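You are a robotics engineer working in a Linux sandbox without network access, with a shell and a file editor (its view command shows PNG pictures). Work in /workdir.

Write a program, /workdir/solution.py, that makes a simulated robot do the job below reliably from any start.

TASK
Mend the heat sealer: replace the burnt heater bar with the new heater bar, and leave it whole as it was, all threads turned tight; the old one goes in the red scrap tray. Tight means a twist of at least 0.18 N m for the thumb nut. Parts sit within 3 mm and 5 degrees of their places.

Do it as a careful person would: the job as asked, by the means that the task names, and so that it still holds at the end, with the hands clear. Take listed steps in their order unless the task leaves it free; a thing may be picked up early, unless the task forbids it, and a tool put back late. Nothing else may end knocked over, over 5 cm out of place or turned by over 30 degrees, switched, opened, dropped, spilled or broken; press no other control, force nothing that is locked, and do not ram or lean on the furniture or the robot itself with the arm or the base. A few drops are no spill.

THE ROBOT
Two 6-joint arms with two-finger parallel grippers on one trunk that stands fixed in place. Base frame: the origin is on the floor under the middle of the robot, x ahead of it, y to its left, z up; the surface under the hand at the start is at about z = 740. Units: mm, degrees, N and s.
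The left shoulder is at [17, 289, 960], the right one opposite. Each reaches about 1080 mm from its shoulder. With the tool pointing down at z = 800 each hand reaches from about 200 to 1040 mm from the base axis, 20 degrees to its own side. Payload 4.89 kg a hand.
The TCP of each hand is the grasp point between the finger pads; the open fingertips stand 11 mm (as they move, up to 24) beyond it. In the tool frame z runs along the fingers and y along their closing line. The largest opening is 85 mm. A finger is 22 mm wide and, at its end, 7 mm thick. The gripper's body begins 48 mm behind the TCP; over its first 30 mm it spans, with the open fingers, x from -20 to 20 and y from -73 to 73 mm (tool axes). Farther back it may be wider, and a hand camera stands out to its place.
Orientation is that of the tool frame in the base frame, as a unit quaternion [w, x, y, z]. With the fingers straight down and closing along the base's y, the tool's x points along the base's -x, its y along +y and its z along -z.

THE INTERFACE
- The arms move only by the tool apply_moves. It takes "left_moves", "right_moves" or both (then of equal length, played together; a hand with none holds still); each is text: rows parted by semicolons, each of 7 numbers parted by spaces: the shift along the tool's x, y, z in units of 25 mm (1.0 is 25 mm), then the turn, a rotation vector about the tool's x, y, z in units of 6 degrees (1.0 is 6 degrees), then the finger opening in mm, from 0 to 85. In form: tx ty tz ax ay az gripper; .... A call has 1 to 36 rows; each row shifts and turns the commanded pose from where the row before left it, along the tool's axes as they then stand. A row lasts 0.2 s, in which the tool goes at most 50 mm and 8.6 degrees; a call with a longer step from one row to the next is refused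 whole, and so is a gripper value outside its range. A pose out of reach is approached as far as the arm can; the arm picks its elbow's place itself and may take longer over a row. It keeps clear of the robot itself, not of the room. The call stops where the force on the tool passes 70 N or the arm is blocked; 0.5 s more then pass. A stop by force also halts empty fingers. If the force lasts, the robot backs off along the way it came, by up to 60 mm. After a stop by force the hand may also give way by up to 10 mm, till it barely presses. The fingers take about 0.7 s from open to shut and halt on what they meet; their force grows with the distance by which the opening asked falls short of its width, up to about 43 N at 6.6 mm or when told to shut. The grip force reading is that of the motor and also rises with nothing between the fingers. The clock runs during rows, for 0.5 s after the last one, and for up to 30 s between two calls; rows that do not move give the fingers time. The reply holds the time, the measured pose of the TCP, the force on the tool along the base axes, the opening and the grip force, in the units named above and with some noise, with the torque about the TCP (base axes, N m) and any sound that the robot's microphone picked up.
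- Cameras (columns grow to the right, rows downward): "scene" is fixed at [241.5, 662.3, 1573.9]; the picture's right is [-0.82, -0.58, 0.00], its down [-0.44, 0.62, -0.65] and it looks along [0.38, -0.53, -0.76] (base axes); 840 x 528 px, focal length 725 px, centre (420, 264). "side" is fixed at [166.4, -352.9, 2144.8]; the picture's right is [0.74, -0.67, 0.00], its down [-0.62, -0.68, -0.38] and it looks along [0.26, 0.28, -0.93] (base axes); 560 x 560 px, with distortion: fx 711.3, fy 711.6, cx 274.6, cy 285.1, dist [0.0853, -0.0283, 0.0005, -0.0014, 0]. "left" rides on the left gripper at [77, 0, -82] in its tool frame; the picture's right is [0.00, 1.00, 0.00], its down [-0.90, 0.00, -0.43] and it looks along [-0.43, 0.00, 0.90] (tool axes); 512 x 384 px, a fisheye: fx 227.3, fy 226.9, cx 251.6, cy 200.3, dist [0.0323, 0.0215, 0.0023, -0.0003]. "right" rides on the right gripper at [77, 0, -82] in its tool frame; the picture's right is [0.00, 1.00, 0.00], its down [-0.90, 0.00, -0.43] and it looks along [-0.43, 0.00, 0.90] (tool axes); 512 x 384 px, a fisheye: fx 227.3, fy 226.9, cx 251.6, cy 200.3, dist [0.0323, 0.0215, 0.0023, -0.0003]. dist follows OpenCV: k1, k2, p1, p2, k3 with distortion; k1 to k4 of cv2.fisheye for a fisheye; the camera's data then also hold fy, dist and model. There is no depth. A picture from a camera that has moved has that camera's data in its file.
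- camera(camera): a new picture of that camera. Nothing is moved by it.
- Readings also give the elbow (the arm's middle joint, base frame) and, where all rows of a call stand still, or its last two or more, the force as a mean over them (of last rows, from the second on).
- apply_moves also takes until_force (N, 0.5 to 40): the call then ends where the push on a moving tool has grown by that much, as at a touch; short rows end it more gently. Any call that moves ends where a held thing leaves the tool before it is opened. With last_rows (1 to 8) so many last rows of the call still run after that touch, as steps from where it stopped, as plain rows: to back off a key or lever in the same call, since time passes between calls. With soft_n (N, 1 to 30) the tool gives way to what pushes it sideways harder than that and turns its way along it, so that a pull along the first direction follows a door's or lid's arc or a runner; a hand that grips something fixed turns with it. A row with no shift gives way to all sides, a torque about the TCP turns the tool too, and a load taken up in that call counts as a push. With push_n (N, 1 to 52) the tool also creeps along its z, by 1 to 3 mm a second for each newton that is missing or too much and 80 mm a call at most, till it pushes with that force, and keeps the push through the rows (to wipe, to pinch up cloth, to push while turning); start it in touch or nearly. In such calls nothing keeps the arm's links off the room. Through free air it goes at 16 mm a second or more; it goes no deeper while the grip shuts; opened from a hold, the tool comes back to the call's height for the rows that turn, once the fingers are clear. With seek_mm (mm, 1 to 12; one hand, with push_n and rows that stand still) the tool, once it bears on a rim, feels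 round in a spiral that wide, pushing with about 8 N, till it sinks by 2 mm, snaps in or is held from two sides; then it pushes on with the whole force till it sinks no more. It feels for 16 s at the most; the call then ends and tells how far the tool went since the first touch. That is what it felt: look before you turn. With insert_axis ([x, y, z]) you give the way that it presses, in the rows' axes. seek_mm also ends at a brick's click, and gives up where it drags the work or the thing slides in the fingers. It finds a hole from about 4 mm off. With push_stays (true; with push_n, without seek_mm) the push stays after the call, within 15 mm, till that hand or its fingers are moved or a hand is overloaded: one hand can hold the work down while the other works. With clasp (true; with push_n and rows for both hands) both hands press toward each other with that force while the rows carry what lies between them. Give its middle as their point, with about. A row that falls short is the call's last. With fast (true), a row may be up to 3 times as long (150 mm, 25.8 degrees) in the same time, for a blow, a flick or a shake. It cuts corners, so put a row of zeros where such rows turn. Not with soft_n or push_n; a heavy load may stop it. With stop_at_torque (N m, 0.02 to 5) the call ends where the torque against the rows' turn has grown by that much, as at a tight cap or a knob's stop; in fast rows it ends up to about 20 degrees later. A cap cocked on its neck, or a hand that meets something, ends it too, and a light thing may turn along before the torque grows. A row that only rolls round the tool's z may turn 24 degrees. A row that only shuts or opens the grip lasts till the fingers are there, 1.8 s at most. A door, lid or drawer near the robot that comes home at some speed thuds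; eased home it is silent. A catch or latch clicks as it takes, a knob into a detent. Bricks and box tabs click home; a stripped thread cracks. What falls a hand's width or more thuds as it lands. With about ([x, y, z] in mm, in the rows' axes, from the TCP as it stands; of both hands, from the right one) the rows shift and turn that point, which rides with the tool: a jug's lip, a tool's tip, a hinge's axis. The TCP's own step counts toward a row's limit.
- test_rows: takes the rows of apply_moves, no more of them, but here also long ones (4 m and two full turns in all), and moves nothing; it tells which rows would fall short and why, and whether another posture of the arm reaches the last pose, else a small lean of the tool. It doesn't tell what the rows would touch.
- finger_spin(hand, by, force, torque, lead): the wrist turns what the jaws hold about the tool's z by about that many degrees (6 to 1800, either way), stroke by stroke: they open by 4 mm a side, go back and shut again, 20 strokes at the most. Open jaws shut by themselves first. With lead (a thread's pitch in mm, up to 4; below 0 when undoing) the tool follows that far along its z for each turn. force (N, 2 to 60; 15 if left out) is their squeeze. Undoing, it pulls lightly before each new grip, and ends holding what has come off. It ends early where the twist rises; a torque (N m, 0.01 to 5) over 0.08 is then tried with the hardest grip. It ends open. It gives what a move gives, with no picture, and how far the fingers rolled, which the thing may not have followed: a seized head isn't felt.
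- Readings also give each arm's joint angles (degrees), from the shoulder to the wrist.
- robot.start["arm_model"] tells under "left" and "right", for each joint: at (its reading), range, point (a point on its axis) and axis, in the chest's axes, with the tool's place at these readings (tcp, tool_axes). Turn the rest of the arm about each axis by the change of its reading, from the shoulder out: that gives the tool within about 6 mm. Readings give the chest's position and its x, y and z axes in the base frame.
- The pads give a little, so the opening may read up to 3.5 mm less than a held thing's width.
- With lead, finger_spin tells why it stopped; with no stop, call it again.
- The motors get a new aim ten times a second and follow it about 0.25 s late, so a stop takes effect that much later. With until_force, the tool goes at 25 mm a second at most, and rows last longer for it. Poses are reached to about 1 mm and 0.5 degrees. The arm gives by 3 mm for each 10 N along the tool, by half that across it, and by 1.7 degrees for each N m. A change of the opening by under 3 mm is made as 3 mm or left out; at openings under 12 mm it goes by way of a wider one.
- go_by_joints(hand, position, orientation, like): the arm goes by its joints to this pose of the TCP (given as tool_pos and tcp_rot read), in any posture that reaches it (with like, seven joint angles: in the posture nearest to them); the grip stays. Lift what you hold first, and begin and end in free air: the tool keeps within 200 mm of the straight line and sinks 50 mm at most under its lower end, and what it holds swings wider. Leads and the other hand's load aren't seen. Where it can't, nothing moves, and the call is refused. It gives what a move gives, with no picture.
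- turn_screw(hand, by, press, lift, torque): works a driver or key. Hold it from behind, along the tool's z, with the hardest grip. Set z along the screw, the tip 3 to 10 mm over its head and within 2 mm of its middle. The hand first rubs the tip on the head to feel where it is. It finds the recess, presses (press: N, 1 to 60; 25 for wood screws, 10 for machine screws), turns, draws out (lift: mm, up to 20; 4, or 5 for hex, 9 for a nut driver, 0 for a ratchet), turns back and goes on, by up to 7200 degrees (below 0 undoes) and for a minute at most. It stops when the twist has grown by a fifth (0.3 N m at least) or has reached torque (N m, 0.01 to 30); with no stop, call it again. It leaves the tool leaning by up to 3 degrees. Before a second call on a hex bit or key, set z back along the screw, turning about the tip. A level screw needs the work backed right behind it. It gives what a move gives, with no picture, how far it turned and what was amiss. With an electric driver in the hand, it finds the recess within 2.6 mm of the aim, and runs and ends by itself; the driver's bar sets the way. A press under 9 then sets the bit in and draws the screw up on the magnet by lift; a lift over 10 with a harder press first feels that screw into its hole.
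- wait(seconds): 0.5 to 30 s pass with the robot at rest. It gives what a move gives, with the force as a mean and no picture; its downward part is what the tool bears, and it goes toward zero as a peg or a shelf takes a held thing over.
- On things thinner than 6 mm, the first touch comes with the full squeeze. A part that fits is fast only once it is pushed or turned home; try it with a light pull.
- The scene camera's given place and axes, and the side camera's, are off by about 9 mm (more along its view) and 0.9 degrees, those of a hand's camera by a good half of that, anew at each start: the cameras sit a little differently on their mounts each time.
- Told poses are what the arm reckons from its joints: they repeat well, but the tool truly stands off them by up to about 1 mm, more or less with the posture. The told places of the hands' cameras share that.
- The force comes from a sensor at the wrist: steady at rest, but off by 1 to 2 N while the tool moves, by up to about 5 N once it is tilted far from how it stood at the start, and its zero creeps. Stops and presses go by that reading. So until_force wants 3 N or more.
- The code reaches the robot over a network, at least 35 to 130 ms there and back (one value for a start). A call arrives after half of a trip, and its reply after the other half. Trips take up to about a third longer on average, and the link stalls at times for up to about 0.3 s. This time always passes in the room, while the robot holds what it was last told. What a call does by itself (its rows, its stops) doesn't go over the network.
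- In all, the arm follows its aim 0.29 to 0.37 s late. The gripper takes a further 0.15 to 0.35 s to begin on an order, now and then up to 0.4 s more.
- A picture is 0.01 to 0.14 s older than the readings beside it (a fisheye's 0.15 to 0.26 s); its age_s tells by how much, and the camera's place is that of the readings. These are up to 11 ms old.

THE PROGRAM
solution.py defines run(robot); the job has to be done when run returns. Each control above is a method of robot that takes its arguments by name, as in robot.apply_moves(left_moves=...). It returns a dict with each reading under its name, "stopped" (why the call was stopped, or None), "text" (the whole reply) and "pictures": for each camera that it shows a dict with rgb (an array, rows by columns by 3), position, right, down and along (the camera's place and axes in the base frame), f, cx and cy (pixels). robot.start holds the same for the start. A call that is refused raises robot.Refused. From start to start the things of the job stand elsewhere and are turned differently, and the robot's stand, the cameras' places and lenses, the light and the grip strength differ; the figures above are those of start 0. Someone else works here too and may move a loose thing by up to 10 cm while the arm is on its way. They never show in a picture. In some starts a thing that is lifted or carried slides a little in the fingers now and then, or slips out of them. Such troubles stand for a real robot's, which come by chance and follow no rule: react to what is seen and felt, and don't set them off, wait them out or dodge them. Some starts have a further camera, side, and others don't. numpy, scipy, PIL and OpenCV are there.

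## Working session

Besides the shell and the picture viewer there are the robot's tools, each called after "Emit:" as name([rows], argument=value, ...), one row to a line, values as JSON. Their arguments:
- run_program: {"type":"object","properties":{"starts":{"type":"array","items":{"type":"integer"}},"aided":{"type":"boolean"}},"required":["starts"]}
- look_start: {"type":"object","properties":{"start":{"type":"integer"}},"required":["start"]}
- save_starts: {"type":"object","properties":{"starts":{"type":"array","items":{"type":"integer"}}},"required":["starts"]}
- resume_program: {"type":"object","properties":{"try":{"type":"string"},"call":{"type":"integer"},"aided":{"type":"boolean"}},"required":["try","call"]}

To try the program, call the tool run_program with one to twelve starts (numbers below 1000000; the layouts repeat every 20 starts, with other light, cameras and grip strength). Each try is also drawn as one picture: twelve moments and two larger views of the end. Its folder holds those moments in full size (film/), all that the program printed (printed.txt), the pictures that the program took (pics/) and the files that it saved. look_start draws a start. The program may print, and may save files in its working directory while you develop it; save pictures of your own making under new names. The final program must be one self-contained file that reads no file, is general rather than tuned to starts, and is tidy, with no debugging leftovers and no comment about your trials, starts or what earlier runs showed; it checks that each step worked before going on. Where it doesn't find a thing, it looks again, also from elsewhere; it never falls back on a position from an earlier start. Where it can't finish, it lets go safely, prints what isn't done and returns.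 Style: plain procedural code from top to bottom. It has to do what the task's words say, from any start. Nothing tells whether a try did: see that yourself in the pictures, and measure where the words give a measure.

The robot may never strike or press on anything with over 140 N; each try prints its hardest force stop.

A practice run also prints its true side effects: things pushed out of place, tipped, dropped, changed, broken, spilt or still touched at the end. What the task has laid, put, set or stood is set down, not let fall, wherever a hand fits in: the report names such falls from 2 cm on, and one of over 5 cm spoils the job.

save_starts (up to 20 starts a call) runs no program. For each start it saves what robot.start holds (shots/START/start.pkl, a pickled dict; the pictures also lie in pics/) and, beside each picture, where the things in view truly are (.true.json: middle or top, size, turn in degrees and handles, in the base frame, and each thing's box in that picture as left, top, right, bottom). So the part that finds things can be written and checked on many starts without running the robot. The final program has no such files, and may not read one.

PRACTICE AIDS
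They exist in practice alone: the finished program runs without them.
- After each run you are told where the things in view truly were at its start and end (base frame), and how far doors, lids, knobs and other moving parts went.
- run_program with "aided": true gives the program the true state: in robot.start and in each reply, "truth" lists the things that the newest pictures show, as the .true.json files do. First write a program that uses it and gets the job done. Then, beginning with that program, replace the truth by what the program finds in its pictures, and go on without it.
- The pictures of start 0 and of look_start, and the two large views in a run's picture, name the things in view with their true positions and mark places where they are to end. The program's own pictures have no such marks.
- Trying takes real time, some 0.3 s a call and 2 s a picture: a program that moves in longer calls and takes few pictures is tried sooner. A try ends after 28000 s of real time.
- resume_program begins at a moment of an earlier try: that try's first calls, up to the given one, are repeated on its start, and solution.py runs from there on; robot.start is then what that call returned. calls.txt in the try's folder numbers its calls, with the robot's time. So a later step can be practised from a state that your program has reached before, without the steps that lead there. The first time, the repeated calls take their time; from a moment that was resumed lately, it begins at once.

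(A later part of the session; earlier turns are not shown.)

```bash
cd /workdir && cp -r src src_v3 2>/dev/null; wc -l src/*.py; cat build.sh; cat src/00_head.py src/05_arms.py
```

```text
   80 src/00_head.py
  160 src/05_arms.py
  400 src/10_vision.py
  401 src/20_find.py
  232 src/30_handle.py
  283 src/40_steps.py
 1556 total
#!/bin/bash
cd /workdir; cat src/*.py > final.py
if [ "$1" = final ]; then cp final.py solution.py; else (cat final.py; echo; echo "INDUCE = ${1:-None}"; cat dev.py) > solution.py; fi
python3 -m pyflakes final.py 2>/dev/null; python3 -c "import final"; wc -l final.py
"""Mend the heat sealer.

Two thumb nuts hold a cover and the heater bar on two studs. The nuts come off and wait on the sealer's
deck, the cover waits on the table, the burnt bar goes into the scrap tray, and the new bar, the cover and
the nuts go back on. All places come from the cameras and from touch. A part that slips is looked for,
set upright and taken again. Units are mm, degrees, N and N m.
"""
import cv2
import numpy as np
from scipy.ndimage import gaussian_filter1d
from scipy.optimize import least_squares
from scipy.spatial.transform import Rotation

UP = np.array([0.0, 0.0, 1.0])

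# The robot.
OTHER = {'left': 'right', 'right': 'left'}
SIDE = {'left': 1, 'right': -1}
REST_PLACE = np.array([330.0, 560.0, 1060.0])     # of the left hand; the right one's mirrors it
ARM_FOOT = np.array([60.0, 420.0])
EASY_REACH = 850.0          # from the arm's foot, with the elbow still bent
FINGERTIP = 23.8            # how far the shut fingertips stand beyond the TCP
FINGER_HALF = 11.0
HOLD = 26.5                 # how far the TCP stands over the underside of a held part
SIDEWAYS_GIVE = 0.15        # mm for each newton
ENOUGH_ROOM = 3.0           # round the gripper
HAND_GAP = 48.0             # between the hands when one takes a part from the other

# The sealer, in its own frame: the origin is on its deck midway between the studs, x points to the hinge.
USUAL_TABLE, WORK_MIDDLE = 740.0, (520.0, 0.0)
DECK = 56.0                 # over the table
SEALER_NEAR, SEALER_FAR, SEALER_HALF, SEALER_ROUND = -130.0, 185.0, 42.0, 6.0
STUD_X, STUD_TIP, THREAD, PITCH = 85.0, 24.0, 4.8, 0.8
LANE = 29.0                 # how far beside its stud a nut waits
ASIDE = 130.0               # how far beside the sealer's axis a bar or the cover waits
CARRY = 66.0                # height of the TCP at which a held part clears the studs and nuts
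SEALER_BOXES = [((-130, -42, -56), (185, 42, 0)), ((140, -30, 0), (190, 30, 70)),
                ((165, -25, 70), (260, 25, 170)), ((215, -25, 170), (330, 25, 300))]

# The parts.
NUTS = {'near nut': -STUD_X, 'far nut': STUD_X}
WIDTH = {'near nut': 25.6, 'far nut': 25.6, 'cover': 22.2, 'burnt bar': 16.0, 'new bar': 16.0}
HEIGHT = {'near nut': 17.0, 'far nut': 17.0, 'cover': 14.0, 'burnt bar': 12.0, 'new bar': 12.0}
LENGTH = 194.0
STRAY = {'near nut': 300, 'far nut': 300, 'cover': 170, 'burnt bar': 170, 'new bar': 170}    # how far a fall may take it
HEATER_SIZE, TAPE_SIZE = (151.0, 3.9), (136.4, 19.5)
BAR_HOLE, COVER_HOLE, NUT_BORE = 3.3, 3.6, 2.8               # radii
NUT_BODY = [(12.8, 0.0, -10.7), (6.0, -10.7, -17.0)]        # radius, top and bottom of its head and its boss
NUT_RESTS = (0, 42, 90, 180)                                # the tilts at which it can lie
HEAD_MIDDLE = np.array([0.0, 0.0, -5.35])
TRAY_SIZE, TRAY_FLOOR = np.array([250.0, 110.0, 30.0]), 4.0

# Turning the nuts.
STROKE = 180.0
SEATED_TWIST, LEAST_TWIST, TIGHT_TWIST = 0.12, 0.23, 0.29

# Pictures.
PATTERN_REACH = 180
USUAL_WOOD = (160, 135, 102)
EDGE_STRENGTH = 2.5
GOOD_FIT, HALF_HIDDEN_FIT = 0.55, 0.35

# Changes of colour across an edge, as weights of red, green, blue and the lesser of red and blue.
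LESS_BLUE, LESS_BROWN, ANY_CHANGE = (1, 0, -1, 0), (-0.7, 0, 0, 1), (0, 0, 0, 0)
DARKER, LIGHTER = (-0.4, -0.2, -0.4, 0), (0.4, 0.2, 0.4, 0)

ATTEMPTS = 10

state = {}      # the robot, its last reply, and what is known of the sealer, the tray and the table
arms = {}       # for each hand: the pose and opening last asked for, and what it holds and how far off its middle
mounts = {}     # for each hand: how its camera sits off the stated place
places = {}     # for each part: its last known pose, in the sealer's frame
seats = {}      # for each part: its pose when it is fitted, in the sealer's frame
status = {}     # for each part: 'fitted', 'loose', 'laid aside', 'fallen' or 'scrapped'


class Setback(Exception):
    """A step did not work."""


# ---------------------------------------------------------------- moving the arms

def reading(hand, name):
    return np.array(state['reply'][f'{hand}_{name}'], float)


def tool_pose(hand):
    """The measured place and axes of the tool."""
    w, x, y, z = reading(hand, 'tcp_rot')
    return reading(hand, 'tool_pos'), Rotation.from_quat([x, y, z, w]).as_matrix()


def pointing_down(yaw):
    """Tool axes with the fingers straight down; at yaw 0 they close along the base's y."""
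    return turn_z(yaw) @ np.diag([-1.0, 1.0, -1.0])


def leaning(yaw, angle):
    """Tool axes that lean from straight down about the closing line, so that the camera's side rises."""
    return pointing_down(yaw) @ Rotation.from_euler('y', angle, degrees=True).as_matrix()


def yaw_of(axes):
    return np.degrees(np.arctan2(-axes[0, 1], axes[1, 1]))


def rows_to(hand, place=None, axes=None, step=30.0):
    """Rows that take the hand straight to a pose, by at most step millimetres a row."""
    arm = arms[hand]
    place = arm['place'] if place is None else np.array(place, float)
    axes = arm['axes'] if axes is None else axes
    shift, turn = place - arm['place'], Rotation.from_matrix(arm['axes'].T @ axes).as_rotvec()
    count = int(max(1, np.ceil(np.linalg.norm(shift) / step), np.ceil(np.degrees(np.linalg.norm(turn)) / 8)))
    rows = []
    for i in range(count):
        now = arm['axes'] @ Rotation.from_rotvec(turn * i / count).as_matrix()
        rows.append([*(shift @ now / count / 25), *(np.degrees(turn) / count / 6), arm['opening']])
    if np.linalg.norm(shift) > 60:
        arm['readings'] = 0
    arm['place'], arm['axes'] = place, axes
    return rows


def rise_rows(hand, height, step=30.0):
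    return rows_to(hand, arms[hand]['place'] + height * UP, step=step)


def roll_rows(hand, angle, step=23.0):
    """Rows that turn the downward tool about its own axis, anticlockwise as seen from above."""
    arm = arms[hand]
    count = int(np.ceil(abs(angle) / step))
    arm['axes'] = arm['axes'] @ turn_z(-angle)
    return [[0, 0, 0, 0, 0, -angle / count / 6, arm['opening']] for _ in range(count)]


def still_rows(hand, count=2):
    return [[0, 0, 0, 0, 0, 0, arms[hand]['opening']]] * count


def grip_rows(hand, opening):
    arms[hand]['opening'] = opening
    return still_rows(hand, 1)


def play(hand, rows, touching=False, **options):
    """Run rows and tell whether they were stopped. Losing the held part or hitting something is a setback.

    Rows are steps from the arm's own aim, which can't be read. So the record of that aim is drawn toward
    the measured pose whenever the hand stands free.
    """
    arm = arms[hand]
    for first in range(0, len(rows), 36):
        text = '; '.join(' '.join(f'{value:.5f}' for value in row) for row in rows[first:first + 36])
        state['reply'] = state['robot'].apply_moves(**{f'{hand}_moves': text}, **options)
        stopped = state['reply']['stopped']
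        if stopped:
            break
    place, axes = tool_pose(hand)
    if stopped or 'push_n' in options or np.linalg.norm(place - arm['place']) > 15:
        arm.update(place=place, axes=axes, readings=0)
    elif not touching:
        arm['readings'] += 1
        weight = max(0.3, 1 / arm['readings'])
        arm['place'] = arm['place'] + weight * (place - arm['place'])
        arm['axes'] = arm['axes'] @ Rotation.from_rotvec(
            weight * Rotation.from_matrix(arm['axes'].T @ axes).as_rotvec()).as_matrix()
    if arm['holds'] and reading(hand, 'grip_width') < 8:
        lost, arm['holds'] = arm['holds'], None
        note(lost, 'fallen', grounded(lost, np.r_[place, yaw_of(axes), 0]))
        raise Setback(f'the {lost} slipped out of the fingers')
    if stopped and not options:
        raise Setback(f'the {hand} hand was stopped: {stopped}')
    return bool(stopped)


def go(hand, place, axes=None, step=30.0):
    """Go straight to a pose through free air and come to rest."""
    play(hand, rows_to(hand, place, axes, step) + still_rows(hand))
    if np.linalg.norm(tool_pose(hand)[0] - place) > 15:
        raise Setback(f'the {hand} hand does not reach its place')


def settle(hand, place, axes):
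    """Go to a pose nearby as exactly as the arm can."""
    for height in (2, 1, 0):
        go(hand, place + height * UP, axes)


def lower(hand, height, force=5.0, step=2.0):
    """Sink to a height of the TCP, and tell whether a touch ended it first."""
    arm = arms[hand]
    return play(hand, rise_rows(hand, height - arm['place'][2], step), touching=True, until_force=force)


def grip(hand, opening):
    play(hand, grip_rows(hand, opening) + still_rows(hand, 1), touching=True)


def travel(hand, place, yaw):
    """Go to a place at a height that clears the sealer, keeping away from its hinge and raised arm."""
    sealer, arm = state['sealer'], arms[hand]
    start, goal = to_own(sealer, arm['place']), to_own(sealer, place)
    height = max(start[2], goal[2], CARRY)
    step = 24.0 if arm['holds'] else 35.0
    rows = rise_rows(hand, height - start[2], step)
    if max(start[0], goal[0]) > 50 and abs(start[1] - goal[1]) > 45:
        rows += rows_to(hand, to_base(sealer, [min(start[0], 40), start[1], height]), step=step)
        rows += rows_to(hand, to_base(sealer, [min(goal[0], 40), goal[1], height]), pointing_down(yaw), step)
    rows += rows_to(hand, to_base(sealer, [goal[0], goal[1], height]), pointing_down(yaw), step)
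    play(hand, rows + still_rows(hand, 1) + rows_to(hand, place, step=step) + still_rows(hand))


def within_reach(hand, place):
    """A place, drawn back if the arm would have to stretch for it or to lie against the sealer's raised arm."""
    x, y, z = to_own(state['sealer'], place)
    if SIDE[hand] * y < -50:
        place = to_base(state['sealer'], [min(x, 115 + z / 2), y, z])
    foot = ARM_FOOT * [1, SIDE[hand]]
    return np.r_[foot + (place[:2] - foot) * min(EASY_REACH / np.linalg.norm(place[:2] - foot), 1), place[2]]


def shortfall(hand, place):
    return np.linalg.norm(within_reach(hand, place) - place)


def withdraw(hand, distance):
    """Draw the hand back along its fingers."""
    play(hand, rows_to(hand, arms[hand]['place'] - distance * arms[hand]['axes'][:, 2]) + still_rows(hand))


def rest(hand):
    """Take the hand up, back and out to its own side."""
    goal, arm = REST_PLACE * [1, SIDE[hand], 1], arms[hand]
    if np.linalg.norm(arm['place'] - goal) > 15:
        withdraw(hand, 50)
        x, y, height = np.maximum(within_reach(hand, arm['place']), [-np.inf, -np.inf, goal[2] - 100])
        rows = rows_to(hand, [x, y, height]) + rows_to(hand, [goal[0] + 60, y, height], pointing_down(0))
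        play(hand, rows + rows_to(hand, goal, step=40.0) + still_rows(hand))
```

```bash
cd /workdir && cat src/10_vision.py
```

```text
# ---------------------------------------------------------------- cameras

def make_view(picture, hand=None):
    """A picture together with what is needed to project into it."""
    axes = np.column_stack([picture['right'], picture['down'], picture['along']])
    view = {'colours': picture['rgb'].astype(np.float32) + 4, 'hand': hand,
            'place': np.array(picture['position'], float), 'axes': Rotation.from_matrix(axes).as_matrix(),
            'focal': np.array([picture['f'], picture.get('fy', picture['f'])]),
            'centre': np.array([picture['cx'], picture['cy']]) - 0.5,
            'dist': np.array(picture.get('dist', np.zeros(5)), float),
            'fisheye': picture.get('model') == 'fisheye'}
    if hand:
        view['tool_place'], view['tool_axes'] = tool_pose(hand)
        view['opening'] = reading(hand, 'grip_width')
    return view


def look(hand):
    """A new view from the hand's camera."""
    return make_view(state['robot'].camera(camera=hand)['pictures'][hand], hand)


def camera_pose(view):
    """Place and axes of the view's camera, corrected for how it sits on its mount."""
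    mount = mounts.get(view['hand'], np.zeros(6))
    turn = Rotation.from_rotvec(np.radians(mount[3:])).as_matrix()
    return view['place'] + view['axes'] @ mount[:3], view['axes'] @ turn


def project(view, points):
    """Pixels (column, row) of points given in the base frame."""
    place, axes = camera_pose(view)
    rays = (points - place) @ axes
    k = view['dist']
    if view['fisheye']:
        off_axis = np.maximum(np.linalg.norm(rays[..., :2], axis=-1), 1e-9)
        angle = np.minimum(np.arctan2(off_axis, rays[..., 2]), 1.6)
        scale = angle * np.polyval([k[3], k[2], k[1], k[0], 1], angle ** 2) / off_axis
    else:
        depth = np.maximum(rays[..., 2], 1.0)
        spread = np.minimum((rays[..., :2] ** 2).sum(-1) / depth ** 2, 1.0)
        scale = np.polyval([k[1], k[0], 1], spread) / depth
    return rays[..., :2] * scale[..., None] * view['focal'] + view['centre']


def in_sight(view, points):
    """Which points lie inside the picture and are not hidden by the camera's own gripper."""
    pixels = project(view, points)
    rows, columns = view['colours'].shape[:2]
    seen = (pixels > 3).all(-1) & (pixels < [columns - 4, rows - 4]).all(-1)
    if view['hand']:
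        seen &= np.linalg.norm(pixels - [columns / 2, rows / 2], axis=-1) < 0.49 * columns
        eye = (camera_pose(view)[0] - view['tool_place']) @ view['tool_axes']
        rays = (points - view['tool_place']) @ view['tool_axes'] - eye
        run = np.minimum(rays[..., 0], -1e-3)
        front, back = (13 - eye[0]) / run, np.minimum((-12 - eye[0]) / run, 1)
        depth = eye[2] + front * rays[..., 2]
        inner, outer = [np.abs(eye[1] + part * rays[..., 1]) - view['opening'] / 2 for part in (back, front)]
        tip = np.interp(view['opening'], [30, 60, 85], [28, 23, 16])
        finger = (depth < tip) & (inner > -1.5) & (outer < np.interp(tip - depth, [0, 25, 45], [20, 35, 90]))
        seen &= ~((front < 1) & (finger | (depth < -50)))
    return seen


def sample(view, pixels):
    """Colours at a grid of pixels."""
    return cv2.remap(view['colours'], pixels.astype(np.float32), None, cv2.INTER_LINEAR, borderMode=cv2.BORDER_REPLICATE)


def turn_z(yaw):
    return Rotation.from_euler('z', yaw, degrees=True).as_matrix()


def axes_of(pose):
    """The axes of a thing; its pose is x, y, z of the middle of its top, its yaw and its pitch."""
    return Rotation.from_euler('ZY', pose[3:5], degrees=True).as_matrix()


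def to_base(pose, points):
    """Points of a thing's own frame in the base frame."""
    return np.asarray(points, float) @ axes_of(pose).T + pose[:3]


def to_own(pose, points):
    """Points of the base frame in a thing's own frame."""
    return (np.asarray(points, float) - pose[:3]) @ axes_of(pose)


# ---------------------------------------------------------------- coarse search

def over_deck(points, margin=0.0):
    """Which points of the sealer's frame lie over or under its deck."""
    x, y = points[..., 0], points[..., 1]
    return (x > SEALER_NEAR - margin) & (x < SEALER_FAR + margin) & (np.abs(y) < SEALER_HALF + margin)


def behind_sealer(view, points):
    """Which points below the deck are hidden by it."""
    eye, own = to_own(state['sealer'], camera_pose(view)[0]), to_own(state['sealer'], points)
    return (own[..., 2] < -10) & over_deck(own - (eye - own) * own[..., 2:] / (eye[2] - own[..., 2:]))


def search(views, centre, radius, height, feature, score, yaws):
    """The best few matches of a pattern of boxes in the views, laid over each other as a map at the given height.

    feature turns colours into one number; score gets a function that gives the mean of that
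    number in a box (x0, x1, y0, y1) of the thing's own frame. Returns scores and poses, the best first.
    """
    step = 2.0 if radius <= 150 else 3.0 if radius < 300 else 4.0
    margin = int(PATTERN_REACH / step)
    half = int(radius / step) + margin
    size = 2 * half + 1
    ticks = (np.arange(size) - half) * step
    grid = np.stack(np.broadcast_arrays(ticks[None] + centre[0], ticks[:, None] + centre[1], height), -1)
    layers = np.zeros((size, size, 2), np.float32)
    for view in views:
        seen = in_sight(view, grid) & ~behind_sealer(view, grid)
        layers += np.dstack([feature(sample(view, project(view, grid))) * seen, seen])
    inner = ticks[margin:size - margin]
    beyond = np.hypot(inner[None], inner[:, None]) > radius
    matches = []
    for yaw in yaws:
        sums = cv2.integral(cv2.warpAffine(layers, cv2.getRotationMatrix2D((half, half), float(yaw), 1), (size, size)),
                            sdepth=cv2.CV_32F)

        def box(x0, x1, y0, y1):
            x0, y0 = [int(np.floor(low / step)) + 1 + margin for low in (x0, y0)]
            x1, y1 = [int(np.ceil(high / step)) + margin for high in (x1, y1)]
            n = len(inner)
            total = (sums[y1:y1 + n, x1:x1 + n] - sums[y0:y0 + n, x1:x1 + n]
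                     - sums[y1:y1 + n, x0:x0 + n] + sums[y0:y0 + n, x0:x0 + n])
            enough = total[..., 1] > 0.6 * (x1 - x0) * (y1 - y0)
            return np.where(enough, total[..., 0] / np.maximum(total[..., 1], 1e-3), np.nan)

        scores = np.nan_to_num(score(box), nan=-np.inf)
        scores[beyond] = -np.inf
        for _ in range(4):
            row, column = np.unravel_index(np.argmax(scores), scores.shape)
            if scores[row, column] > 0:
                x, y, _ = turn_z(yaw) @ [inner[column], inner[row], 0]
                matches.append((float(scores[row, column]), np.array([centre[0] + x, centre[1] + y, height, yaw, 0])))
            scores[np.hypot(inner[None] - inner[column], inner[:, None] - inner[row]) < 24] = -np.inf
    return distinct(matches)


def distinct(matches):
    """The best few matches that lie apart from each other."""
    best = []
    for match in sorted(matches, key=lambda each: -each[0]):
        if len(best) < 5 and all(np.linalg.norm(match[1][:2] - pose[:2]) > 16 for _, pose in best):
            best.append(match)
    return best


def blueness(rgb):
    return np.clip((np.log(rgb[..., 2] / rgb[..., 0]) + 0.05) / 0.25, 0, 1)


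def redness(rgb):
    return np.clip((np.log(rgb[..., 0] * rgb[..., 2] / rgb[..., 1] ** 2) - 0.2) / 0.25, 0, 1) * (rgb[..., 0] > rgb[..., 2])


def ramp(values, low, high):
    return np.clip((values - low) / (high - low), 0, 1)


def wood(rgb):
    """The usual colour of the table among some colours."""
    ratio = np.log(rgb[..., 0] / rgb[..., 2])
    return np.median(np.vstack([USUAL_WOOD, rgb[(ratio > 0.2) & (ratio < 0.7)]]), 0)


def warmth(rgb, surroundings=None):
    """How much warmer the colours are than the table among them, or among their surroundings."""
    red, _, blue = wood(rgb if surroundings is None else surroundings)
    return np.log(rgb[..., 0] / rgb[..., 2] * blue / red)


def greyness(rgb):
    return np.interp(warmth(rgb), [-0.78, -0.6, -0.24, -0.07], [0, 1, 1, 0]) * ramp(rgb.max(-1), 40, 80)


def grey_or_tape(rgb):
    return greyness(rgb) + ramp(warmth(rgb), 0.1, 0.25) * (1 - redness(rgb))


def darkness(rgb):
    """How much darker than the table the colours are; the tray's red and the sealer's blue count as light."""
    shade = np.log(wood(rgb).max() / rgb.max(-1))
    return np.maximum(shade - redness(rgb) - np.clip(2 * np.log(rgb[..., 2] / rgb[..., 0]) - 0.4, 0, 0.6), 0)


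def sealer_score(box):
    """A blue block whose near end and two sides border on something else."""
    inside = [box(-126, -104, -36, 36), box(-100, 0, -38, -18), box(-100, 0, 18, 38),
              box(0, 100, -38, -18), box(0, 100, 18, 38)]
    outside = [box(-158, -134, -36, 36), box(-120, 60, -70, -46), box(-120, 60, 46, 70)]
    return np.mean(inside, 0) - np.mean(outside, 0)


def tray_score(box):
    """A red rectangle of the tray's size."""
    inside = [box(-120, -40, -50, 50), box(-40, 40, -50, 50), box(40, 120, -50, 50)]
    outside = [box(-145, -127, -50, 50), box(127, 145, -50, 50), box(-110, 110, -75, -57), box(-110, 110, 57, 75)]
    return np.mean(inside, 0) - np.nan_to_num(outside, nan=0.3).mean(0)


def strip_score(box):
    """A strip of a bar's length that stands out from its flanks all along, and stops at both ends."""
    cuts = np.linspace(-LENGTH / 2 + 3, LENGTH / 2 - 3, 6)
    cores = [box(a, b, -6, 6) for a, b in zip(cuts, cuts[1:])]
    flanks = [(box(a, b, 12, 20), box(a, b, -20, -12)) for a, b in zip(cuts, cuts[1:])]
    steps = [core - (np.fmax(*sides) + np.fmin(*sides)) / 2 for core, sides in zip(cores, flanks)]
    ends = [box(x - 8, x + 8, -6, 6) - box(1.22 * x - 6, 1.22 * x + 6, -6, 6) for x in (-87, 87)]
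    weakest = np.min(steps, 0)
    return 0.5 * weakest + np.minimum(0.5 * np.mean(steps, 0) + 0.5 * np.minimum(*ends) + 0.25 * np.add(*ends), 4 * weakest)


def nut_score(box):
    """A dark spot of the nut's size with lighter ground on at least three sides."""
    sides = np.sort([box(19, 27, -9, 9), box(-27, -19, -9, 9), box(-9, 9, 19, 27), box(-9, 9, -27, -19)], 0)
    return box(-9, 9, -9, 9) - (sides[2] + sides[3]) / 2


# ---------------------------------------------------------------- fine fits
#
# A shape lists outline points in a thing's own frame, one to a row: the place, the direction of the outline,
# the outward direction, and how the colour changes on the way outward.

def outline(points, along, outward, change):
    return np.hstack([np.broadcast_to(each, (len(points), np.shape(each)[-1])) for each in (points, along, outward, change)])


def line_shape(start, end, count, outward, change):
    """A straight piece of outline in the top of a thing."""
    outward = np.array([*outward, 0.0])
    return outline(np.linspace([*start, 0], [*end, 0], count), np.cross(outward, UP), outward, change)


def box_shape(length, width, change, counts=(40, 12)):
    """A rectangle in the top of a thing, without its corners."""
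    x, y, gap = length / 2, width / 2, min(1.5, width / 4)
    return np.vstack([line_shape((2 - x, s * y), (x - 2, s * y), counts[0], (0, s), change) for s in (-1, 1)]
                     + [line_shape((s * x, gap - y), (s * x, y - gap), counts[1], (s, 0), change) for s in (-1, 1)])


def ring_shape(x, radius, count, change):
    """A circle in the top of a thing."""
    angles = (np.arange(count) + 0.5) * 2 * np.pi / count
    rays = np.column_stack([np.cos(angles), np.sin(angles), 0 * angles])
    return outline([x, 0, 0] + radius * rays, np.cross(rays, UP), rays, change)


def sealer_shape(eye):
    """The skyline of the rounded top edges of the sealer's body, as seen from a point above it."""
    shape = np.vstack([line_shape((SEALER_NEAR + 12, s * SEALER_HALF), (125, s * SEALER_HALF), 50, (0, s), LESS_BLUE)
                       for s in (-1, 1)] + [line_shape((SEALER_NEAR, -30), (SEALER_NEAR, 30), 30, (-1, 0), LESS_BLUE)])
    outward = shape[:, 6:9]
    core = shape[:, :3] - SEALER_ROUND * (outward + UP)
    slope = np.arctan2(((core - eye) * outward).sum(1), eye[2] - core[:, 2])[:, None]
    shape[:, :3] = core + SEALER_ROUND * (np.cos(slope) * outward + np.sin(slope) * UP)
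    return shape


def new_bar_shape(eye):
    """The white bar with its two holes and its grey heater strip."""
    return np.vstack([box_shape(LENGTH, WIDTH['new bar'], DARKER), box_shape(*HEATER_SIZE, LIGHTER, (30, 4))]
                     + [ring_shape(x, BAR_HOLE, 16, LIGHTER) for x in NUTS.values()])


def cover_shape(eye):
    """The brown tape of the cover, and its steel ends, which may look lighter or darker than the ground.

    From afar the thin steel rim blurs into the tape, so the tape looks narrower; its far half is left out.
    """
    blur = max(np.linalg.norm(eye) - 100, 0) / 300
    tape = box_shape(TAPE_SIZE[0], TAPE_SIZE[1] - 2 * blur, LESS_BROWN)
    ends = box_shape(LENGTH, WIDTH['cover'], ANY_CHANGE, (60, 8))
    return np.vstack([tape[(tape[:, 0] * eye[0] > 0) | (tape[:, 6] != 0)], ends[np.abs(ends[:, 0]) > TAPE_SIZE[0] / 2 + 3]]
                     + [ring_shape(x, COVER_HOLE - blur, 12, ANY_CHANGE) for x in NUTS.values()])


def skyline_shape(eye, width, height):
    """The skyline of a dark bar: its top edges, but the bottom edges of the faces that are seen."""
    shape = box_shape(LENGTH, width, LIGHTER)
    shape[:, 2] -= height * (((eye - shape[:, :3]) * shape[:, 6:9]).sum(1) > 0)
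    return shape


def burnt_bar_shape(eye):
    return skyline_shape(eye, WIDTH['burnt bar'], HEIGHT['burnt bar'])


def tipped_bar_shape(eye):
    return skyline_shape(eye, HEIGHT['burnt bar'], WIDTH['burnt bar'])


def cylinder_shape(eye, radius, top, bottom):
    """The skyline of a dark cylinder about the z axis: rims between a seen and an unseen face, and its flanks."""
    pieces = []
    for height, way in ((top, 1), (bottom, -1)):
        rim = ring_shape(0, radius, int(4 * radius), LIGHTER)
        rim[:, 2], rim[:, 8] = height, way
        pieces.append(rim[(rim[:, 6:8] @ eye[:2] > radius) != (way * (eye[2] - height) > 0)])
    if np.hypot(*eye[:2]) > 0.4 * abs(eye[2]):
        for way in (-1, 1):
            angle = np.arctan2(eye[1], eye[0]) + way * np.arccos(radius / np.hypot(*eye[:2]))
            ray = np.array([np.cos(angle), np.sin(angle), 0])
            pieces.append(outline(radius * ray + np.linspace(top, bottom, 7)[1:-1, None] * UP, UP, ray, LIGHTER))
    return np.vstack(pieces)


def nut_shape(eye):
    """The skyline of a thumb nut's head and boss, and from nearby its bore, where an end faces the eye."""
    pieces = []
    if np.linalg.norm(eye) < 250 and abs(eye[2]) > 0.7 * np.linalg.norm(eye):
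        pieces.append(ring_shape(0, NUT_BORE, 16, 2 * np.array(LIGHTER)))
        pieces[0][:, 2] = 0 if eye[2] > 0 else NUT_BODY[1][2]
    for body, (radius, top, bottom) in (NUT_BODY, NUT_BODY[::-1]):
        shape = cylinder_shape(eye, *body)
        sight = shape[:, None, :3] + np.linspace(-30, 30, 61)[:, None] * eye / np.linalg.norm(eye)
        within = (np.hypot(sight[..., 0], sight[..., 1]) < radius + 0.5) & (sight[..., 2] < top + 0.5) & (sight[..., 2] > bottom - 0.5)
        pieces.append(shape[~within.any(1)])
    return np.vstack(pieces)


def find_edges(view, pose, shape, reach):
    """The strongest edge near each outline point, looking up to reach pixels along its normal.

    Returns the pixels found, the normals, and which of the points gave an edge.
    """
    points = to_base(pose, shape[:, :3])
    pixels = project(view, points)
    along, outward = [project(view, to_base(pose, shape[:, :3] + 0.5 * shape[:, i:i + 3])) - pixels for i in (3, 6)]
    along /= np.maximum(np.linalg.norm(along, axis=1, keepdims=True), 1e-9)
    normals = along[:, ::-1] * [1, -1]
    normals *= np.sign((outward * normals).sum(1))[:, None]
    offsets = np.arange(-reach - 1, reach + 1.01, 0.25)
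    lines = pixels[:, None] + offsets[None, :, None] * normals[:, None]
    profile = np.mean([sample(view, lines + s * along[:, None]) for s in (-0.8, 0, 0.8)], 0)
    profile = np.dstack([profile, np.minimum(profile[..., 0], profile[..., 2])])
    change = 4 * gaussian_filter1d(profile, 3.0, axis=1, order=1, mode='nearest')
    strength = np.where(shape[:, 9:].any(1)[:, None], (change * shape[:, None, 9:]).sum(-1), np.abs(change[..., :3]).mean(-1))
    peak = np.argmax(strength[:, 3:-3], 1) + 3
    before, top, after = [strength[np.arange(len(peak)), peak + i] for i in (-1, 0, 1)]
    shift = 0.25 * np.clip(0.5 * (after - before) / np.maximum(2 * top - before - after, 1e-6), -1, 1)
    good = (top > EDGE_STRENGTH) & (top >= before) & (top >= after) & in_sight(view, points)
    return pixels + (offsets[peak] + shift)[:, None] * normals, normals, good


def fit_pose(views, shape_from, guess, leeway, reaches):
    """Fit a thing's pose so that its shape lies on the edges in the views.

    leeway tells how far each number may be expected to lie from the guess. Six further numbers after the
    pose's five fit the camera's seat on its mount too. Returns the pose and the share of the outline that
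    lies on an edge, for the worst of its lengthwise part, its crosswise part and each kind of colour change.
    """
    guess, leeway = np.array(guess, float), np.array(leeway, float)

    def pose_of(steps):
        numbers = guess + steps * leeway
        if len(numbers) > 5:
            mounts[views[0]['hand']] = numbers[5:]
        return numbers[:5]

    def gaps(steps):
        pose = pose_of(steps)
        return np.concatenate([((project(view, to_base(pose, shape[:, :3])) - found) * normals).sum(1)
                               for view, shape, (found, normals, _) in zip(views, shapes, edges)])

    steps = np.zeros(len(guess))
    for reach in reaches:
        pose = pose_of(steps)
        shapes = [shape_from(to_own(pose, camera_pose(view)[0])) for view in views]
        edges = [find_edges(view, pose, shape, reach) for view, shape in zip(views, shapes)]
        good = np.concatenate([edge[2] for edge in edges])
        steps = least_squares(lambda trial: np.r_[gaps(trial)[good], 0.4 * trial], steps,
                              loss='cauchy', f_scale=max(0.2 * reach, 0.7), max_nfev=20).x
    pose, hits = pose_of(steps), good & (np.abs(gaps(steps)) < 1.0)
    seen = np.concatenate([in_sight(view, to_base(pose, shape[:, :3])) for view, shape in zip(views, shapes)])
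    rows = np.vstack(shapes)
    crosswise = np.abs(rows[:, 4]) > 0.7
    kinds = [crosswise, ~crosswise] + [(rows[:, 9:] == change).all(1) for change in np.unique(rows[:, 9:], axis=0)]
    return pose, min((hits & kind).sum() / max((seen & kind).sum(), 0.3 * kind.sum(), 1) for kind in kinds)


def best_fit(fits):
    return max(fits, key=lambda fit: fit[1])


# For each part: the feature, score and turns of its search, the least score of a match, and its shape.
ALL_TURNS = range(-90, 90, 3)
PATTERN = {'near nut': (darkness, nut_score, [0]), 'far nut': (darkness, nut_score, [0]),
           'cover': (grey_or_tape, strip_score, ALL_TURNS), 'burnt bar': (darkness, strip_score, ALL_TURNS),
           'new bar': (greyness, strip_score, ALL_TURNS)}
LEAST_SCORE = {'near nut': 0.4, 'far nut': 0.4, 'cover': 0.7, 'burnt bar': 0.7, 'new bar': 0.7}
SHAPE = {'near nut': nut_shape, 'far nut': nut_shape, 'cover': cover_shape, 'burnt bar': burnt_bar_shape,
         'new bar': new_bar_shape}
```

```bash
cd /workdir && cat src/20_find.py
```

```text
# ---------------------------------------------------------------- finding the sealer and the tray

def table_height():
    return state['sealer'][2] - DECK


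def in_tray(point, margin=0.0):
    return 'tray' in state and (np.abs(to_own(state['tray'], point[:3])[:2]) < TRAY_SIZE[:2] / 2 + margin).all()


def ground_under(point):
    """The height of the deck, the tray's floor or the table under a point."""
    if over_deck(to_own(state['sealer'], point[:3])):
        return state['sealer'][2]
    return table_height() + TRAY_FLOOR * in_tray(point)


def spot_sealer(view, centre, radius):
    """The score and rough pose of the sealer in a view."""
    matches = search([view], centre, radius, state['sealer'][2], blueness, sealer_score, range(-40, 41, 4))
    return matches[0] if matches else (0, None)


def first_guesses(pictures):
    """Places to look for the sealer: those that the first pictures suggest, then all along the table."""
    found = [spot_sealer(make_view(picture, name if name in SIDE else None), WORK_MIDDLE, 400)
             for name, picture in pictures.items()]
    found = sorted([each for each in found if each[0] > 0.4], key=lambda each: -each[0])
    return [pose for _, pose in found] + [np.add(WORK_MIDDLE, [-40, y]) for y in (0, -200, 200)]


def find_sealer(hand, guesses):
    """Look down on each guessed place in turn, till the sealer is seen well."""
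    for guess in guesses:
        for _ in range(3):
            lookout = [min(guess[0], 620) - 10, guess[1], table_height() + 290]
            place = arms[hand]['place']
            play(hand, rows_to(hand, [min(place[0], lookout[0]), place[1], max(place[2], lookout[2] - 80)])
                 + rows_to(hand, lookout, pointing_down(0)) + still_rows(hand))
            view = look(hand)
            score, pose = spot_sealer(view, guess, 250)
            if score < 0.5:
                break
            fitted, share = fit_pose([view], sealer_shape, pose, [5, 5, 15, 2, 0], (12, 5, 2))
            if np.linalg.norm(pose[:2] - guess[:2]) < 45 and share > GOOD_FIT:
                state['sealer'][[0, 1, 3]] = fitted[[0, 1, 3]]
                return
            guess = pose
    raise Setback('the sealer was not found')


def calibration_views(hand):
    """Views of the sealer from several sides, each with the camera over its middle line."""
    views = []
    for x, height, yaw in [(-70, 104, 0), (-40, 94, 80), (-40, 94, -80), (-85, 72, 0)]:
        yaw += state['sealer'][3]
        go(hand, to_base(state['sealer'], [x, 0, height]) + turn_z(yaw) @ [77, 0, 0], pointing_down(yaw))
        views.append(look(hand))
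    return views


def fit_mount(hand, views):
    """Fit the camera's seat on its mount and the sealer's pose together."""
    pose, share = fit_pose(views, sealer_shape, np.r_[state['sealer'], np.zeros(6)],
                           [8, 8, 0, 3, 0, 5, 5, 8, 0.7, 0.7, 0.7], (20, 10, 4, 2))
    if share < 0.7:
        raise Setback('the views of the sealer do not agree')
    state['sealer'] = pose


def feel(hand, top):
    """Touch a place from above with the shut fingers, and tell how much higher than that the thing there is."""
    expected = top[:3] + FINGERTIP * UP
    travel(hand, expected + 22 * UP, state['sealer'][3])
    grip(hand, 0)
    felt = lower(hand, expected[2] - 22, force=4, step=1.0)
    excess = tool_pose(hand)[0][2] - expected[2]
    go(hand, expected + 25 * UP)
    if not felt:
        raise Setback('nothing was felt where a part of the sealer should be')
    return excess


def bring_in(hand, guesses):
    """Bring the hand over the sealer and calibrate its camera on it.

    While the near nut is still on, a touch on it gives the height of the deck.
    """
    if hand not in state['calibrated']:
        mounts.pop(hand, None)
    find_sealer(hand, guesses)
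    if hand not in state['calibrated']:
        views = calibration_views(hand)
        fit_mount(hand, views)
        if not state['calibrated']:
            state['sealer'][2] += feel(hand, seat_of('near nut'))
            fit_mount(hand, views)
        state['calibrated'].append(hand)


def hover(hand):
    """Stand over the middle of the sealer and measure its pose anew; a fallen part may hide an edge. Returns the view."""
    for height in (CARRY, CARRY, CARRY + 100, CARRY, CARRY):
        travel(hand, to_base(state['sealer'], [-8, 0, height]), state['sealer'][3])
        view = look(hand)
        pose, share = fit_pose([view], sealer_shape, state['sealer'], [5, 5, 0, 2, 0], (12, 5, 2))
        if share < GOOD_FIT:
            score, rough = spot_sealer(view, state['sealer'], 150)
            if score > 0.5:
                pose, share = best_fit([(pose, share), fit_pose([view], sealer_shape, rough, [5, 5, 0, 2, 0], (12, 5, 2))])
        if share > HALF_HIDDEN_FIT:
            moved = np.abs(pose - state['sealer']).max()
            state['sealer'] = pose
            if moved < 5 and height == CARRY:
                return view
    raise Setback('the sealer was not seen')


def lookouts(hand):
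    """Places high over the table from which all the ground round the sealer is seen."""
    spots = [(0, 180), (20, 0), (20, -170), (130, 250), (-90, 300), (-110, 80), (-110, -130), (40, 400)]
    return [within_reach(hand, to_base(state['sealer'], [x, SIDE[hand] * y, 220])) for x, y in spots]


def spot_tray(view):
    """Note the pose of the tray, and tell whether the view shows it."""
    matches = search([view], view['tool_place'], 250, table_height() + TRAY_SIZE[2] / 2, redness, tray_score, ALL_TURNS)
    if not matches or matches[0][0] < 0.6:
        return False
    state['tray'] = matches[0][1]
    return True


def find_tray(hand):
    """Look for the scrap tray from one lookout after another."""
    grip(hand, 85)
    for place in lookouts(hand):
        travel(hand, place, state['sealer'][3])
        if spot_tray(look(hand)):
            return
    raise Setback('the scrap tray was not found')


# ---------------------------------------------------------------- finding the parts

def note(part, condition, pose):
    """Keep in mind how and where a part lies."""
    status[part] = condition
    places[part] = np.r_[to_own(state['sealer'], pose[:3]), pose[3] - state['sealer'][3], 0]


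def in_base(pose):
    """A pose of the sealer's frame in the base frame."""
    return np.r_[to_base(state['sealer'], pose[:3]), pose[3] + state['sealer'][3], 0]


def last_pose(part):
    return in_base(places[part])


def seat_of(part):
    return in_base(seats[part])


def grounded(part, pose):
    """The pose of a part that lies upright on the ground under a pose."""
    return np.r_[pose[:2], ground_under(pose) + HEIGHT[part], pose[3], 0]


def footprint(part):
    return np.array([WIDTH[part] if part in NUTS else LENGTH, WIDTH[part]])


def is_near(part, pose, margin):
    """Whether a pose lies within a margin of where a part is known to be."""
    return status[part] != 'fallen' and (np.abs(to_own(last_pose(part), pose[:3])[:2]) < footprint(part) / 2 + margin).all()


def is_taken(part, pose):
    """Whether a match lies on a known thing that can look like the part."""
    x, y, _ = to_own(state['sealer'], pose[:3])
    if x > 135 and abs(y) < 50 or in_tray(pose, 5) and not (part == 'burnt bar' and in_tray(pose, -5)):
        return True
    return part in NUTS and (np.hypot(abs(x) - STUD_X, y) < 12
                             or any(is_near(other, pose, 5) for other in {*NUTS, 'burnt bar'} - {part}))


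def has_known_ground(views, pose):
    """Whether a match lies on the deck, in the tray or with some bare table round it, and not on another thing."""
    ring = to_base(np.r_[pose[:2], table_height(), 0, 0], ring_shape(0, 30, 24, ANY_CHANGE)[None, :, :3])
    return ground_under(pose) > table_height() or any(
        np.mean(np.abs(warmth(sample(view, project(view, ring)), view['colours'][::8, ::8])) < 0.15) > 0.2 for view in views)


def coincide(pose, other):
    """Whether two rough poses stand for the same thing."""
    x, y, _ = to_own(other, pose[:3])
    return abs(x) < 45 and abs(y) < 13 and abs(np.sin(np.radians(pose[3] - other[3]))) < 0.12


def candidates(views, part, centre, radius):
    """Rough poses at which the views show the like of a part, on or over the table or the deck; the likeliest first.

    A place counts for less where the fingers have found nothing, or where another part casts its shadow.
    """
    matches = []
    for ground in (table_height(), state['sealer'][2]):
        for height in (12,) if part in NUTS else (9, 21, 33):
            for score, pose in search(views, centre, radius, ground + height, *PATTERN[part]):
                score -= 0.5 * sum(coincide(pose, miss) for miss in state['misses'])
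                score -= 0.3 * (part == 'burnt bar' and (is_near('cover', pose, 20) or is_near('new bar', pose, 20)))
                if score > LEAST_SCORE[part] and abs(ground_under(pose) - ground) < 20 and not is_taken(part, pose):
                    matches.append((score - np.linalg.norm(pose[:2] - centre[:2]) / 300, pose + [0, 0, 5, 0, 0]))
    return [pose for _, pose in distinct(matches) if has_known_ground(views, pose)]


def upright_pose(view, part, guesses):
    """The exact pose of a part if it lies upright on the ground at one of the guesses, or else None.

    The burnt bar has no right way up, so it may also lie on its side.
    """
    leeway = [5, 5, 0, 0 if part in NUTS else 3, 0]
    stances = [(SHAPE[part], 0), (tipped_bar_shape, WIDTH[part] - HEIGHT[part])][:2 if part == 'burnt bar' else 1]
    pose, share = best_fit(fit_pose([view], shape, grounded(part, guess) + [0, 0, rise, 0, 0], leeway, reaches)
                           for guess in guesses for shape, rise in stances for reaches in ((7, 4, 2), (16, 7, 4, 2)))
    return pose if share > GOOD_FIT else None


def spot_part(view, part, guess):
    """The pose of a part near a guess, or None, and whether it lies upright. Only then is the pose exact."""
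    roughs = candidates([view], part, guess, 90)
    pose = upright_pose(view, part, [guess] + roughs)
    if pose is not None:
        return pose, True
    for rough in roughs:
        others = [upright_pose(view, other, [rough, last_pose(other)])
                  for other in ('cover', 'new bar') if other != part and other in places and part not in NUTS]
        if not any(other is not None and coincide(rough, other) for other in others):
            return rough, False
    return None, False


def inspect(hand, part, guess):
    """Spot a part from straight above, with the hand turned as for a grip."""
    grip(hand, 45)
    for _ in range(4):
        points = obstacles(part)
        _, yaw, _ = plan_grip(hand, points, part, guess)
        stands = [(within_reach(hand, guess[:3] + height * UP), yaw) for height in (78, 120)]
        place, yaw, _ = roomiest(hand, points, stands, 55)
        travel(hand, place, yaw)
        pose, upright = spot_part(look(hand), part, guess)
        if pose is None or np.linalg.norm(pose[:2] - guess[:2]) < 8:
            return pose, upright
        guess = pose
    return None, False


def survey(hand, part, centre):
    """Look at the table and the deck round a place from three sides. Returns rough poses of the part."""
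    x, y, _ = to_own(state['sealer'], centre[:3])
    grip(hand, 85)
    views = []
    for aside in (100, 0, -100):
        travel(hand, within_reach(hand, to_base(state['sealer'], [min(x + 10, 90), y + aside, 180])), state['sealer'][3])
        views.append(look(hand))
    return candidates(views, part, centre, 230)


def likely_places(hand, part):
    """Yield rough poses to try for a part: its last one, then what is seen round that, and then all over."""
    if part in places:
        if status[part] != 'fallen':
            yield last_pose(part)
        yield from survey(hand, part, last_pose(part))
    for lookout in lookouts(hand):
        yield from survey(hand, part, lookout)


def press_on(hand, part, pose):
    """Sink the shut fingers onto a part, as near its middle as there is room, and tell whether it was felt."""
    yaws = [yaw for yaw in pose[3] + np.array([90, -90, 0, 180, -180, 45, -45]) if abs(yaw) < 140]
    presses = [(to_base(pose, aside * turn_z(angle)[:, 0] + FINGERTIP * UP), yaw)
               for aside in (0, 4, 8, 11) for angle in (90, 270, 0, 180) for yaw in yaws]
    place, yaw, _ = roomiest(hand, obstacles(part), presses, 0)
    if shortfall(hand, place) > 5:
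        return False
    grip(hand, 0)
    travel(hand, place + 30 * UP, yaw)
    return lower(hand, ground_under(pose) + FINGERTIP + 5, force=4)


def confirm(hand, part, rough):
    """A rough pose with the height felt there, or None if the part can't have got there or nothing is felt."""
    if part not in places or np.linalg.norm((rough - last_pose(part))[:2]) > STRAY[part]:
        return None
    felt = press_on(hand, part, rough)
    pose = np.r_[rough[:2], tool_pose(hand)[0][2] - FINGERTIP, rough[3:]]
    withdraw(hand, 30)
    if not felt:
        state['misses'].append(rough)
    return pose if felt else None


def find_part(hand, part):
    """The pose of a loose part, and whether it lies upright. A nut that hasn't moved is where it was set down."""
    for guess in likely_places(hand, part):
        pose, upright = inspect(hand, part, guess)
        if pose is not None and not upright:
            pose = confirm(hand, part, pose)
        if pose is not None:
            if part in NUTS and status[part] == 'laid aside' and np.linalg.norm((pose - last_pose(part))[:3]) < 2.5:
                pose = last_pose(part)
            note(part, 'loose', pose)
            return pose, upright
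    state['misses'] = []
    raise Setback(f'the {part} was not found')


def is_seated(hand, part):
    """Whether a bar or the cover is seen on its seat, or a nut is felt on its stud."""
    grip(hand, 45)
    view, seat = hover(hand), seat_of(part)
    if part in NUTS:
        seat[2] += feel(hand, seat)
        seated = seat[2] > seat_of(part)[2] - 2
    else:
        pose, share = fit_pose([view], SHAPE[part], seat, [3, 3, 4, 1, 2], (8, 4, 2))
        seated = share > GOOD_FIT and np.abs(pose - seat).max() < 4
    if seated:
        note(part, 'fitted', seat)
    return seated


def resting_nut(head, yaw, tilt):
    """The pose of a nut on the ground, with its head over a place and its top tilted toward a yaw."""
    pose = np.array([*head[:2], ground_under(head), yaw, tilt])
    sine, cosine = np.sin(np.radians(tilt)), np.cos(np.radians(tilt))
    pose[:2] -= (axes_of(pose) @ HEAD_MIDDLE)[:2]
    pose[2] += max(radius * sine - z * cosine for radius, *ends in NUT_BODY for z in ends)
    return pose


def tipped_pose(hand, nut, rough):
    """The pose of a nut that may have tipped over, from three views."""
    views = []
    for yaw in (-80, 0, 80):
        travel(hand, rough[:3] + 90 * UP, state['sealer'][3] + yaw)
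        views.append(look(hand))
    heads = candidates(views, nut, rough, 30) + [rough]
    fits = [fit_pose(views, nut_shape, resting_nut(heads[0], yaw, tilt), [5, 5, 1, 20 * (tilt % 180 > 0), 0], (10, 6, 3, 2))
            for tilt in NUT_RESTS for yaw in (range(0, 360, 30) if tilt % 180 else [0])]
    return best_fit(fits)[0]


def held_pose(view, part):
    """The pose of a bar or the cover between the fingers. Of two fits, the one nearer to a plain hold counts for more."""
    plain, fits = np.r_[view['tool_place'] + (HEIGHT[part] - HOLD) * UP, yaw_of(view['tool_axes']), 0], []
    for slide, pitch in [(0, 0), (6, 0), (-6, 0), (0, 8), (0, -8), (13, 0), (-13, 0), (0, 16), (0, -16)]:
        guess = np.r_[to_base(plain, [slide, 0, 0]), plain[3], pitch]
        pose, share = fit_pose([view], SHAPE[part], guess, [4, 2, 4, 1, 4], (9, 4, 2, 2))
        fits.append((pose, share - np.abs(pose - plain).sum() / 150))
        if fits[-1][1] > 0.8:
            break
    pose, merit = best_fit(fits)
    if merit < GOOD_FIT - 0.05:
        raise Setback(f'the {part} does not sit well in the fingers')
    return pose


def find_free_places(hand, part, aside):
    """Note places on bare table with room for a part and the fingers, about so far to the left of the sealer's axis."""
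    sealer, side, step = state['sealer'], np.sign(aside), 4.0
    grip(hand, 85)
    travel(hand, within_reach(hand, to_base(sealer, [0, side * 180, 220])), sealer[3])
    view = look(hand)
    own = np.stack(np.broadcast_arrays(np.arange(-220, 260, step)[:, None],
                                       side * np.arange(60, 520, step)[None], -DECK), -1)
    grid = to_base(sealer, own)
    seen = in_sight(view, grid)
    tones = cv2.GaussianBlur(np.log(sample(view, project(view, grid))), (0, 0), 0.8)
    hues = tones[..., :2] - tones[..., 1:]
    odd = np.abs(hues - np.median(hues[seen], 0)).max(-1) > 0.09
    edgy = cv2.morphologyEx(tones[..., 1], cv2.MORPH_GRADIENT, np.ones((3, 3))) > 0.35
    clutter = cv2.morphologyEx((odd | edgy).astype(np.uint8), cv2.MORPH_OPEN, np.ones((2, 2)))
    vacated = (np.abs(to_own(last_pose(part), grid)[..., :2]) < footprint(part) / 2 + 12).all(-1)
    bare = np.pad(seen & (clutter == 0) | vacated & (status[part] != 'fallen'), 1).astype(np.uint8)
    room = step * cv2.distanceTransform(bare, cv2.DIST_L2, 5)[1:-1, 1:-1]
    room = cv2.erode(room, np.ones((int((LENGTH - 50) / step), 1)))
    cost = np.linalg.norm(own[..., :2] - [0, aside], axis=-1) + 15 * np.maximum(60 - room, 0)
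    cost[room < 35] = np.inf
    state['free'] = []
    while len(state['free']) < 3 and np.isfinite(cost.min()):
        spot = grid[np.unravel_index(np.argmin(cost), cost.shape)]
        cost[np.linalg.norm(grid - spot, axis=-1) < 60] = np.inf
        if shortfall(hand, spot + HOLD * UP) < 1:
            state['free'].append(spot)
    if not state['free']:
        raise Setback('there is no free place on the table')
```

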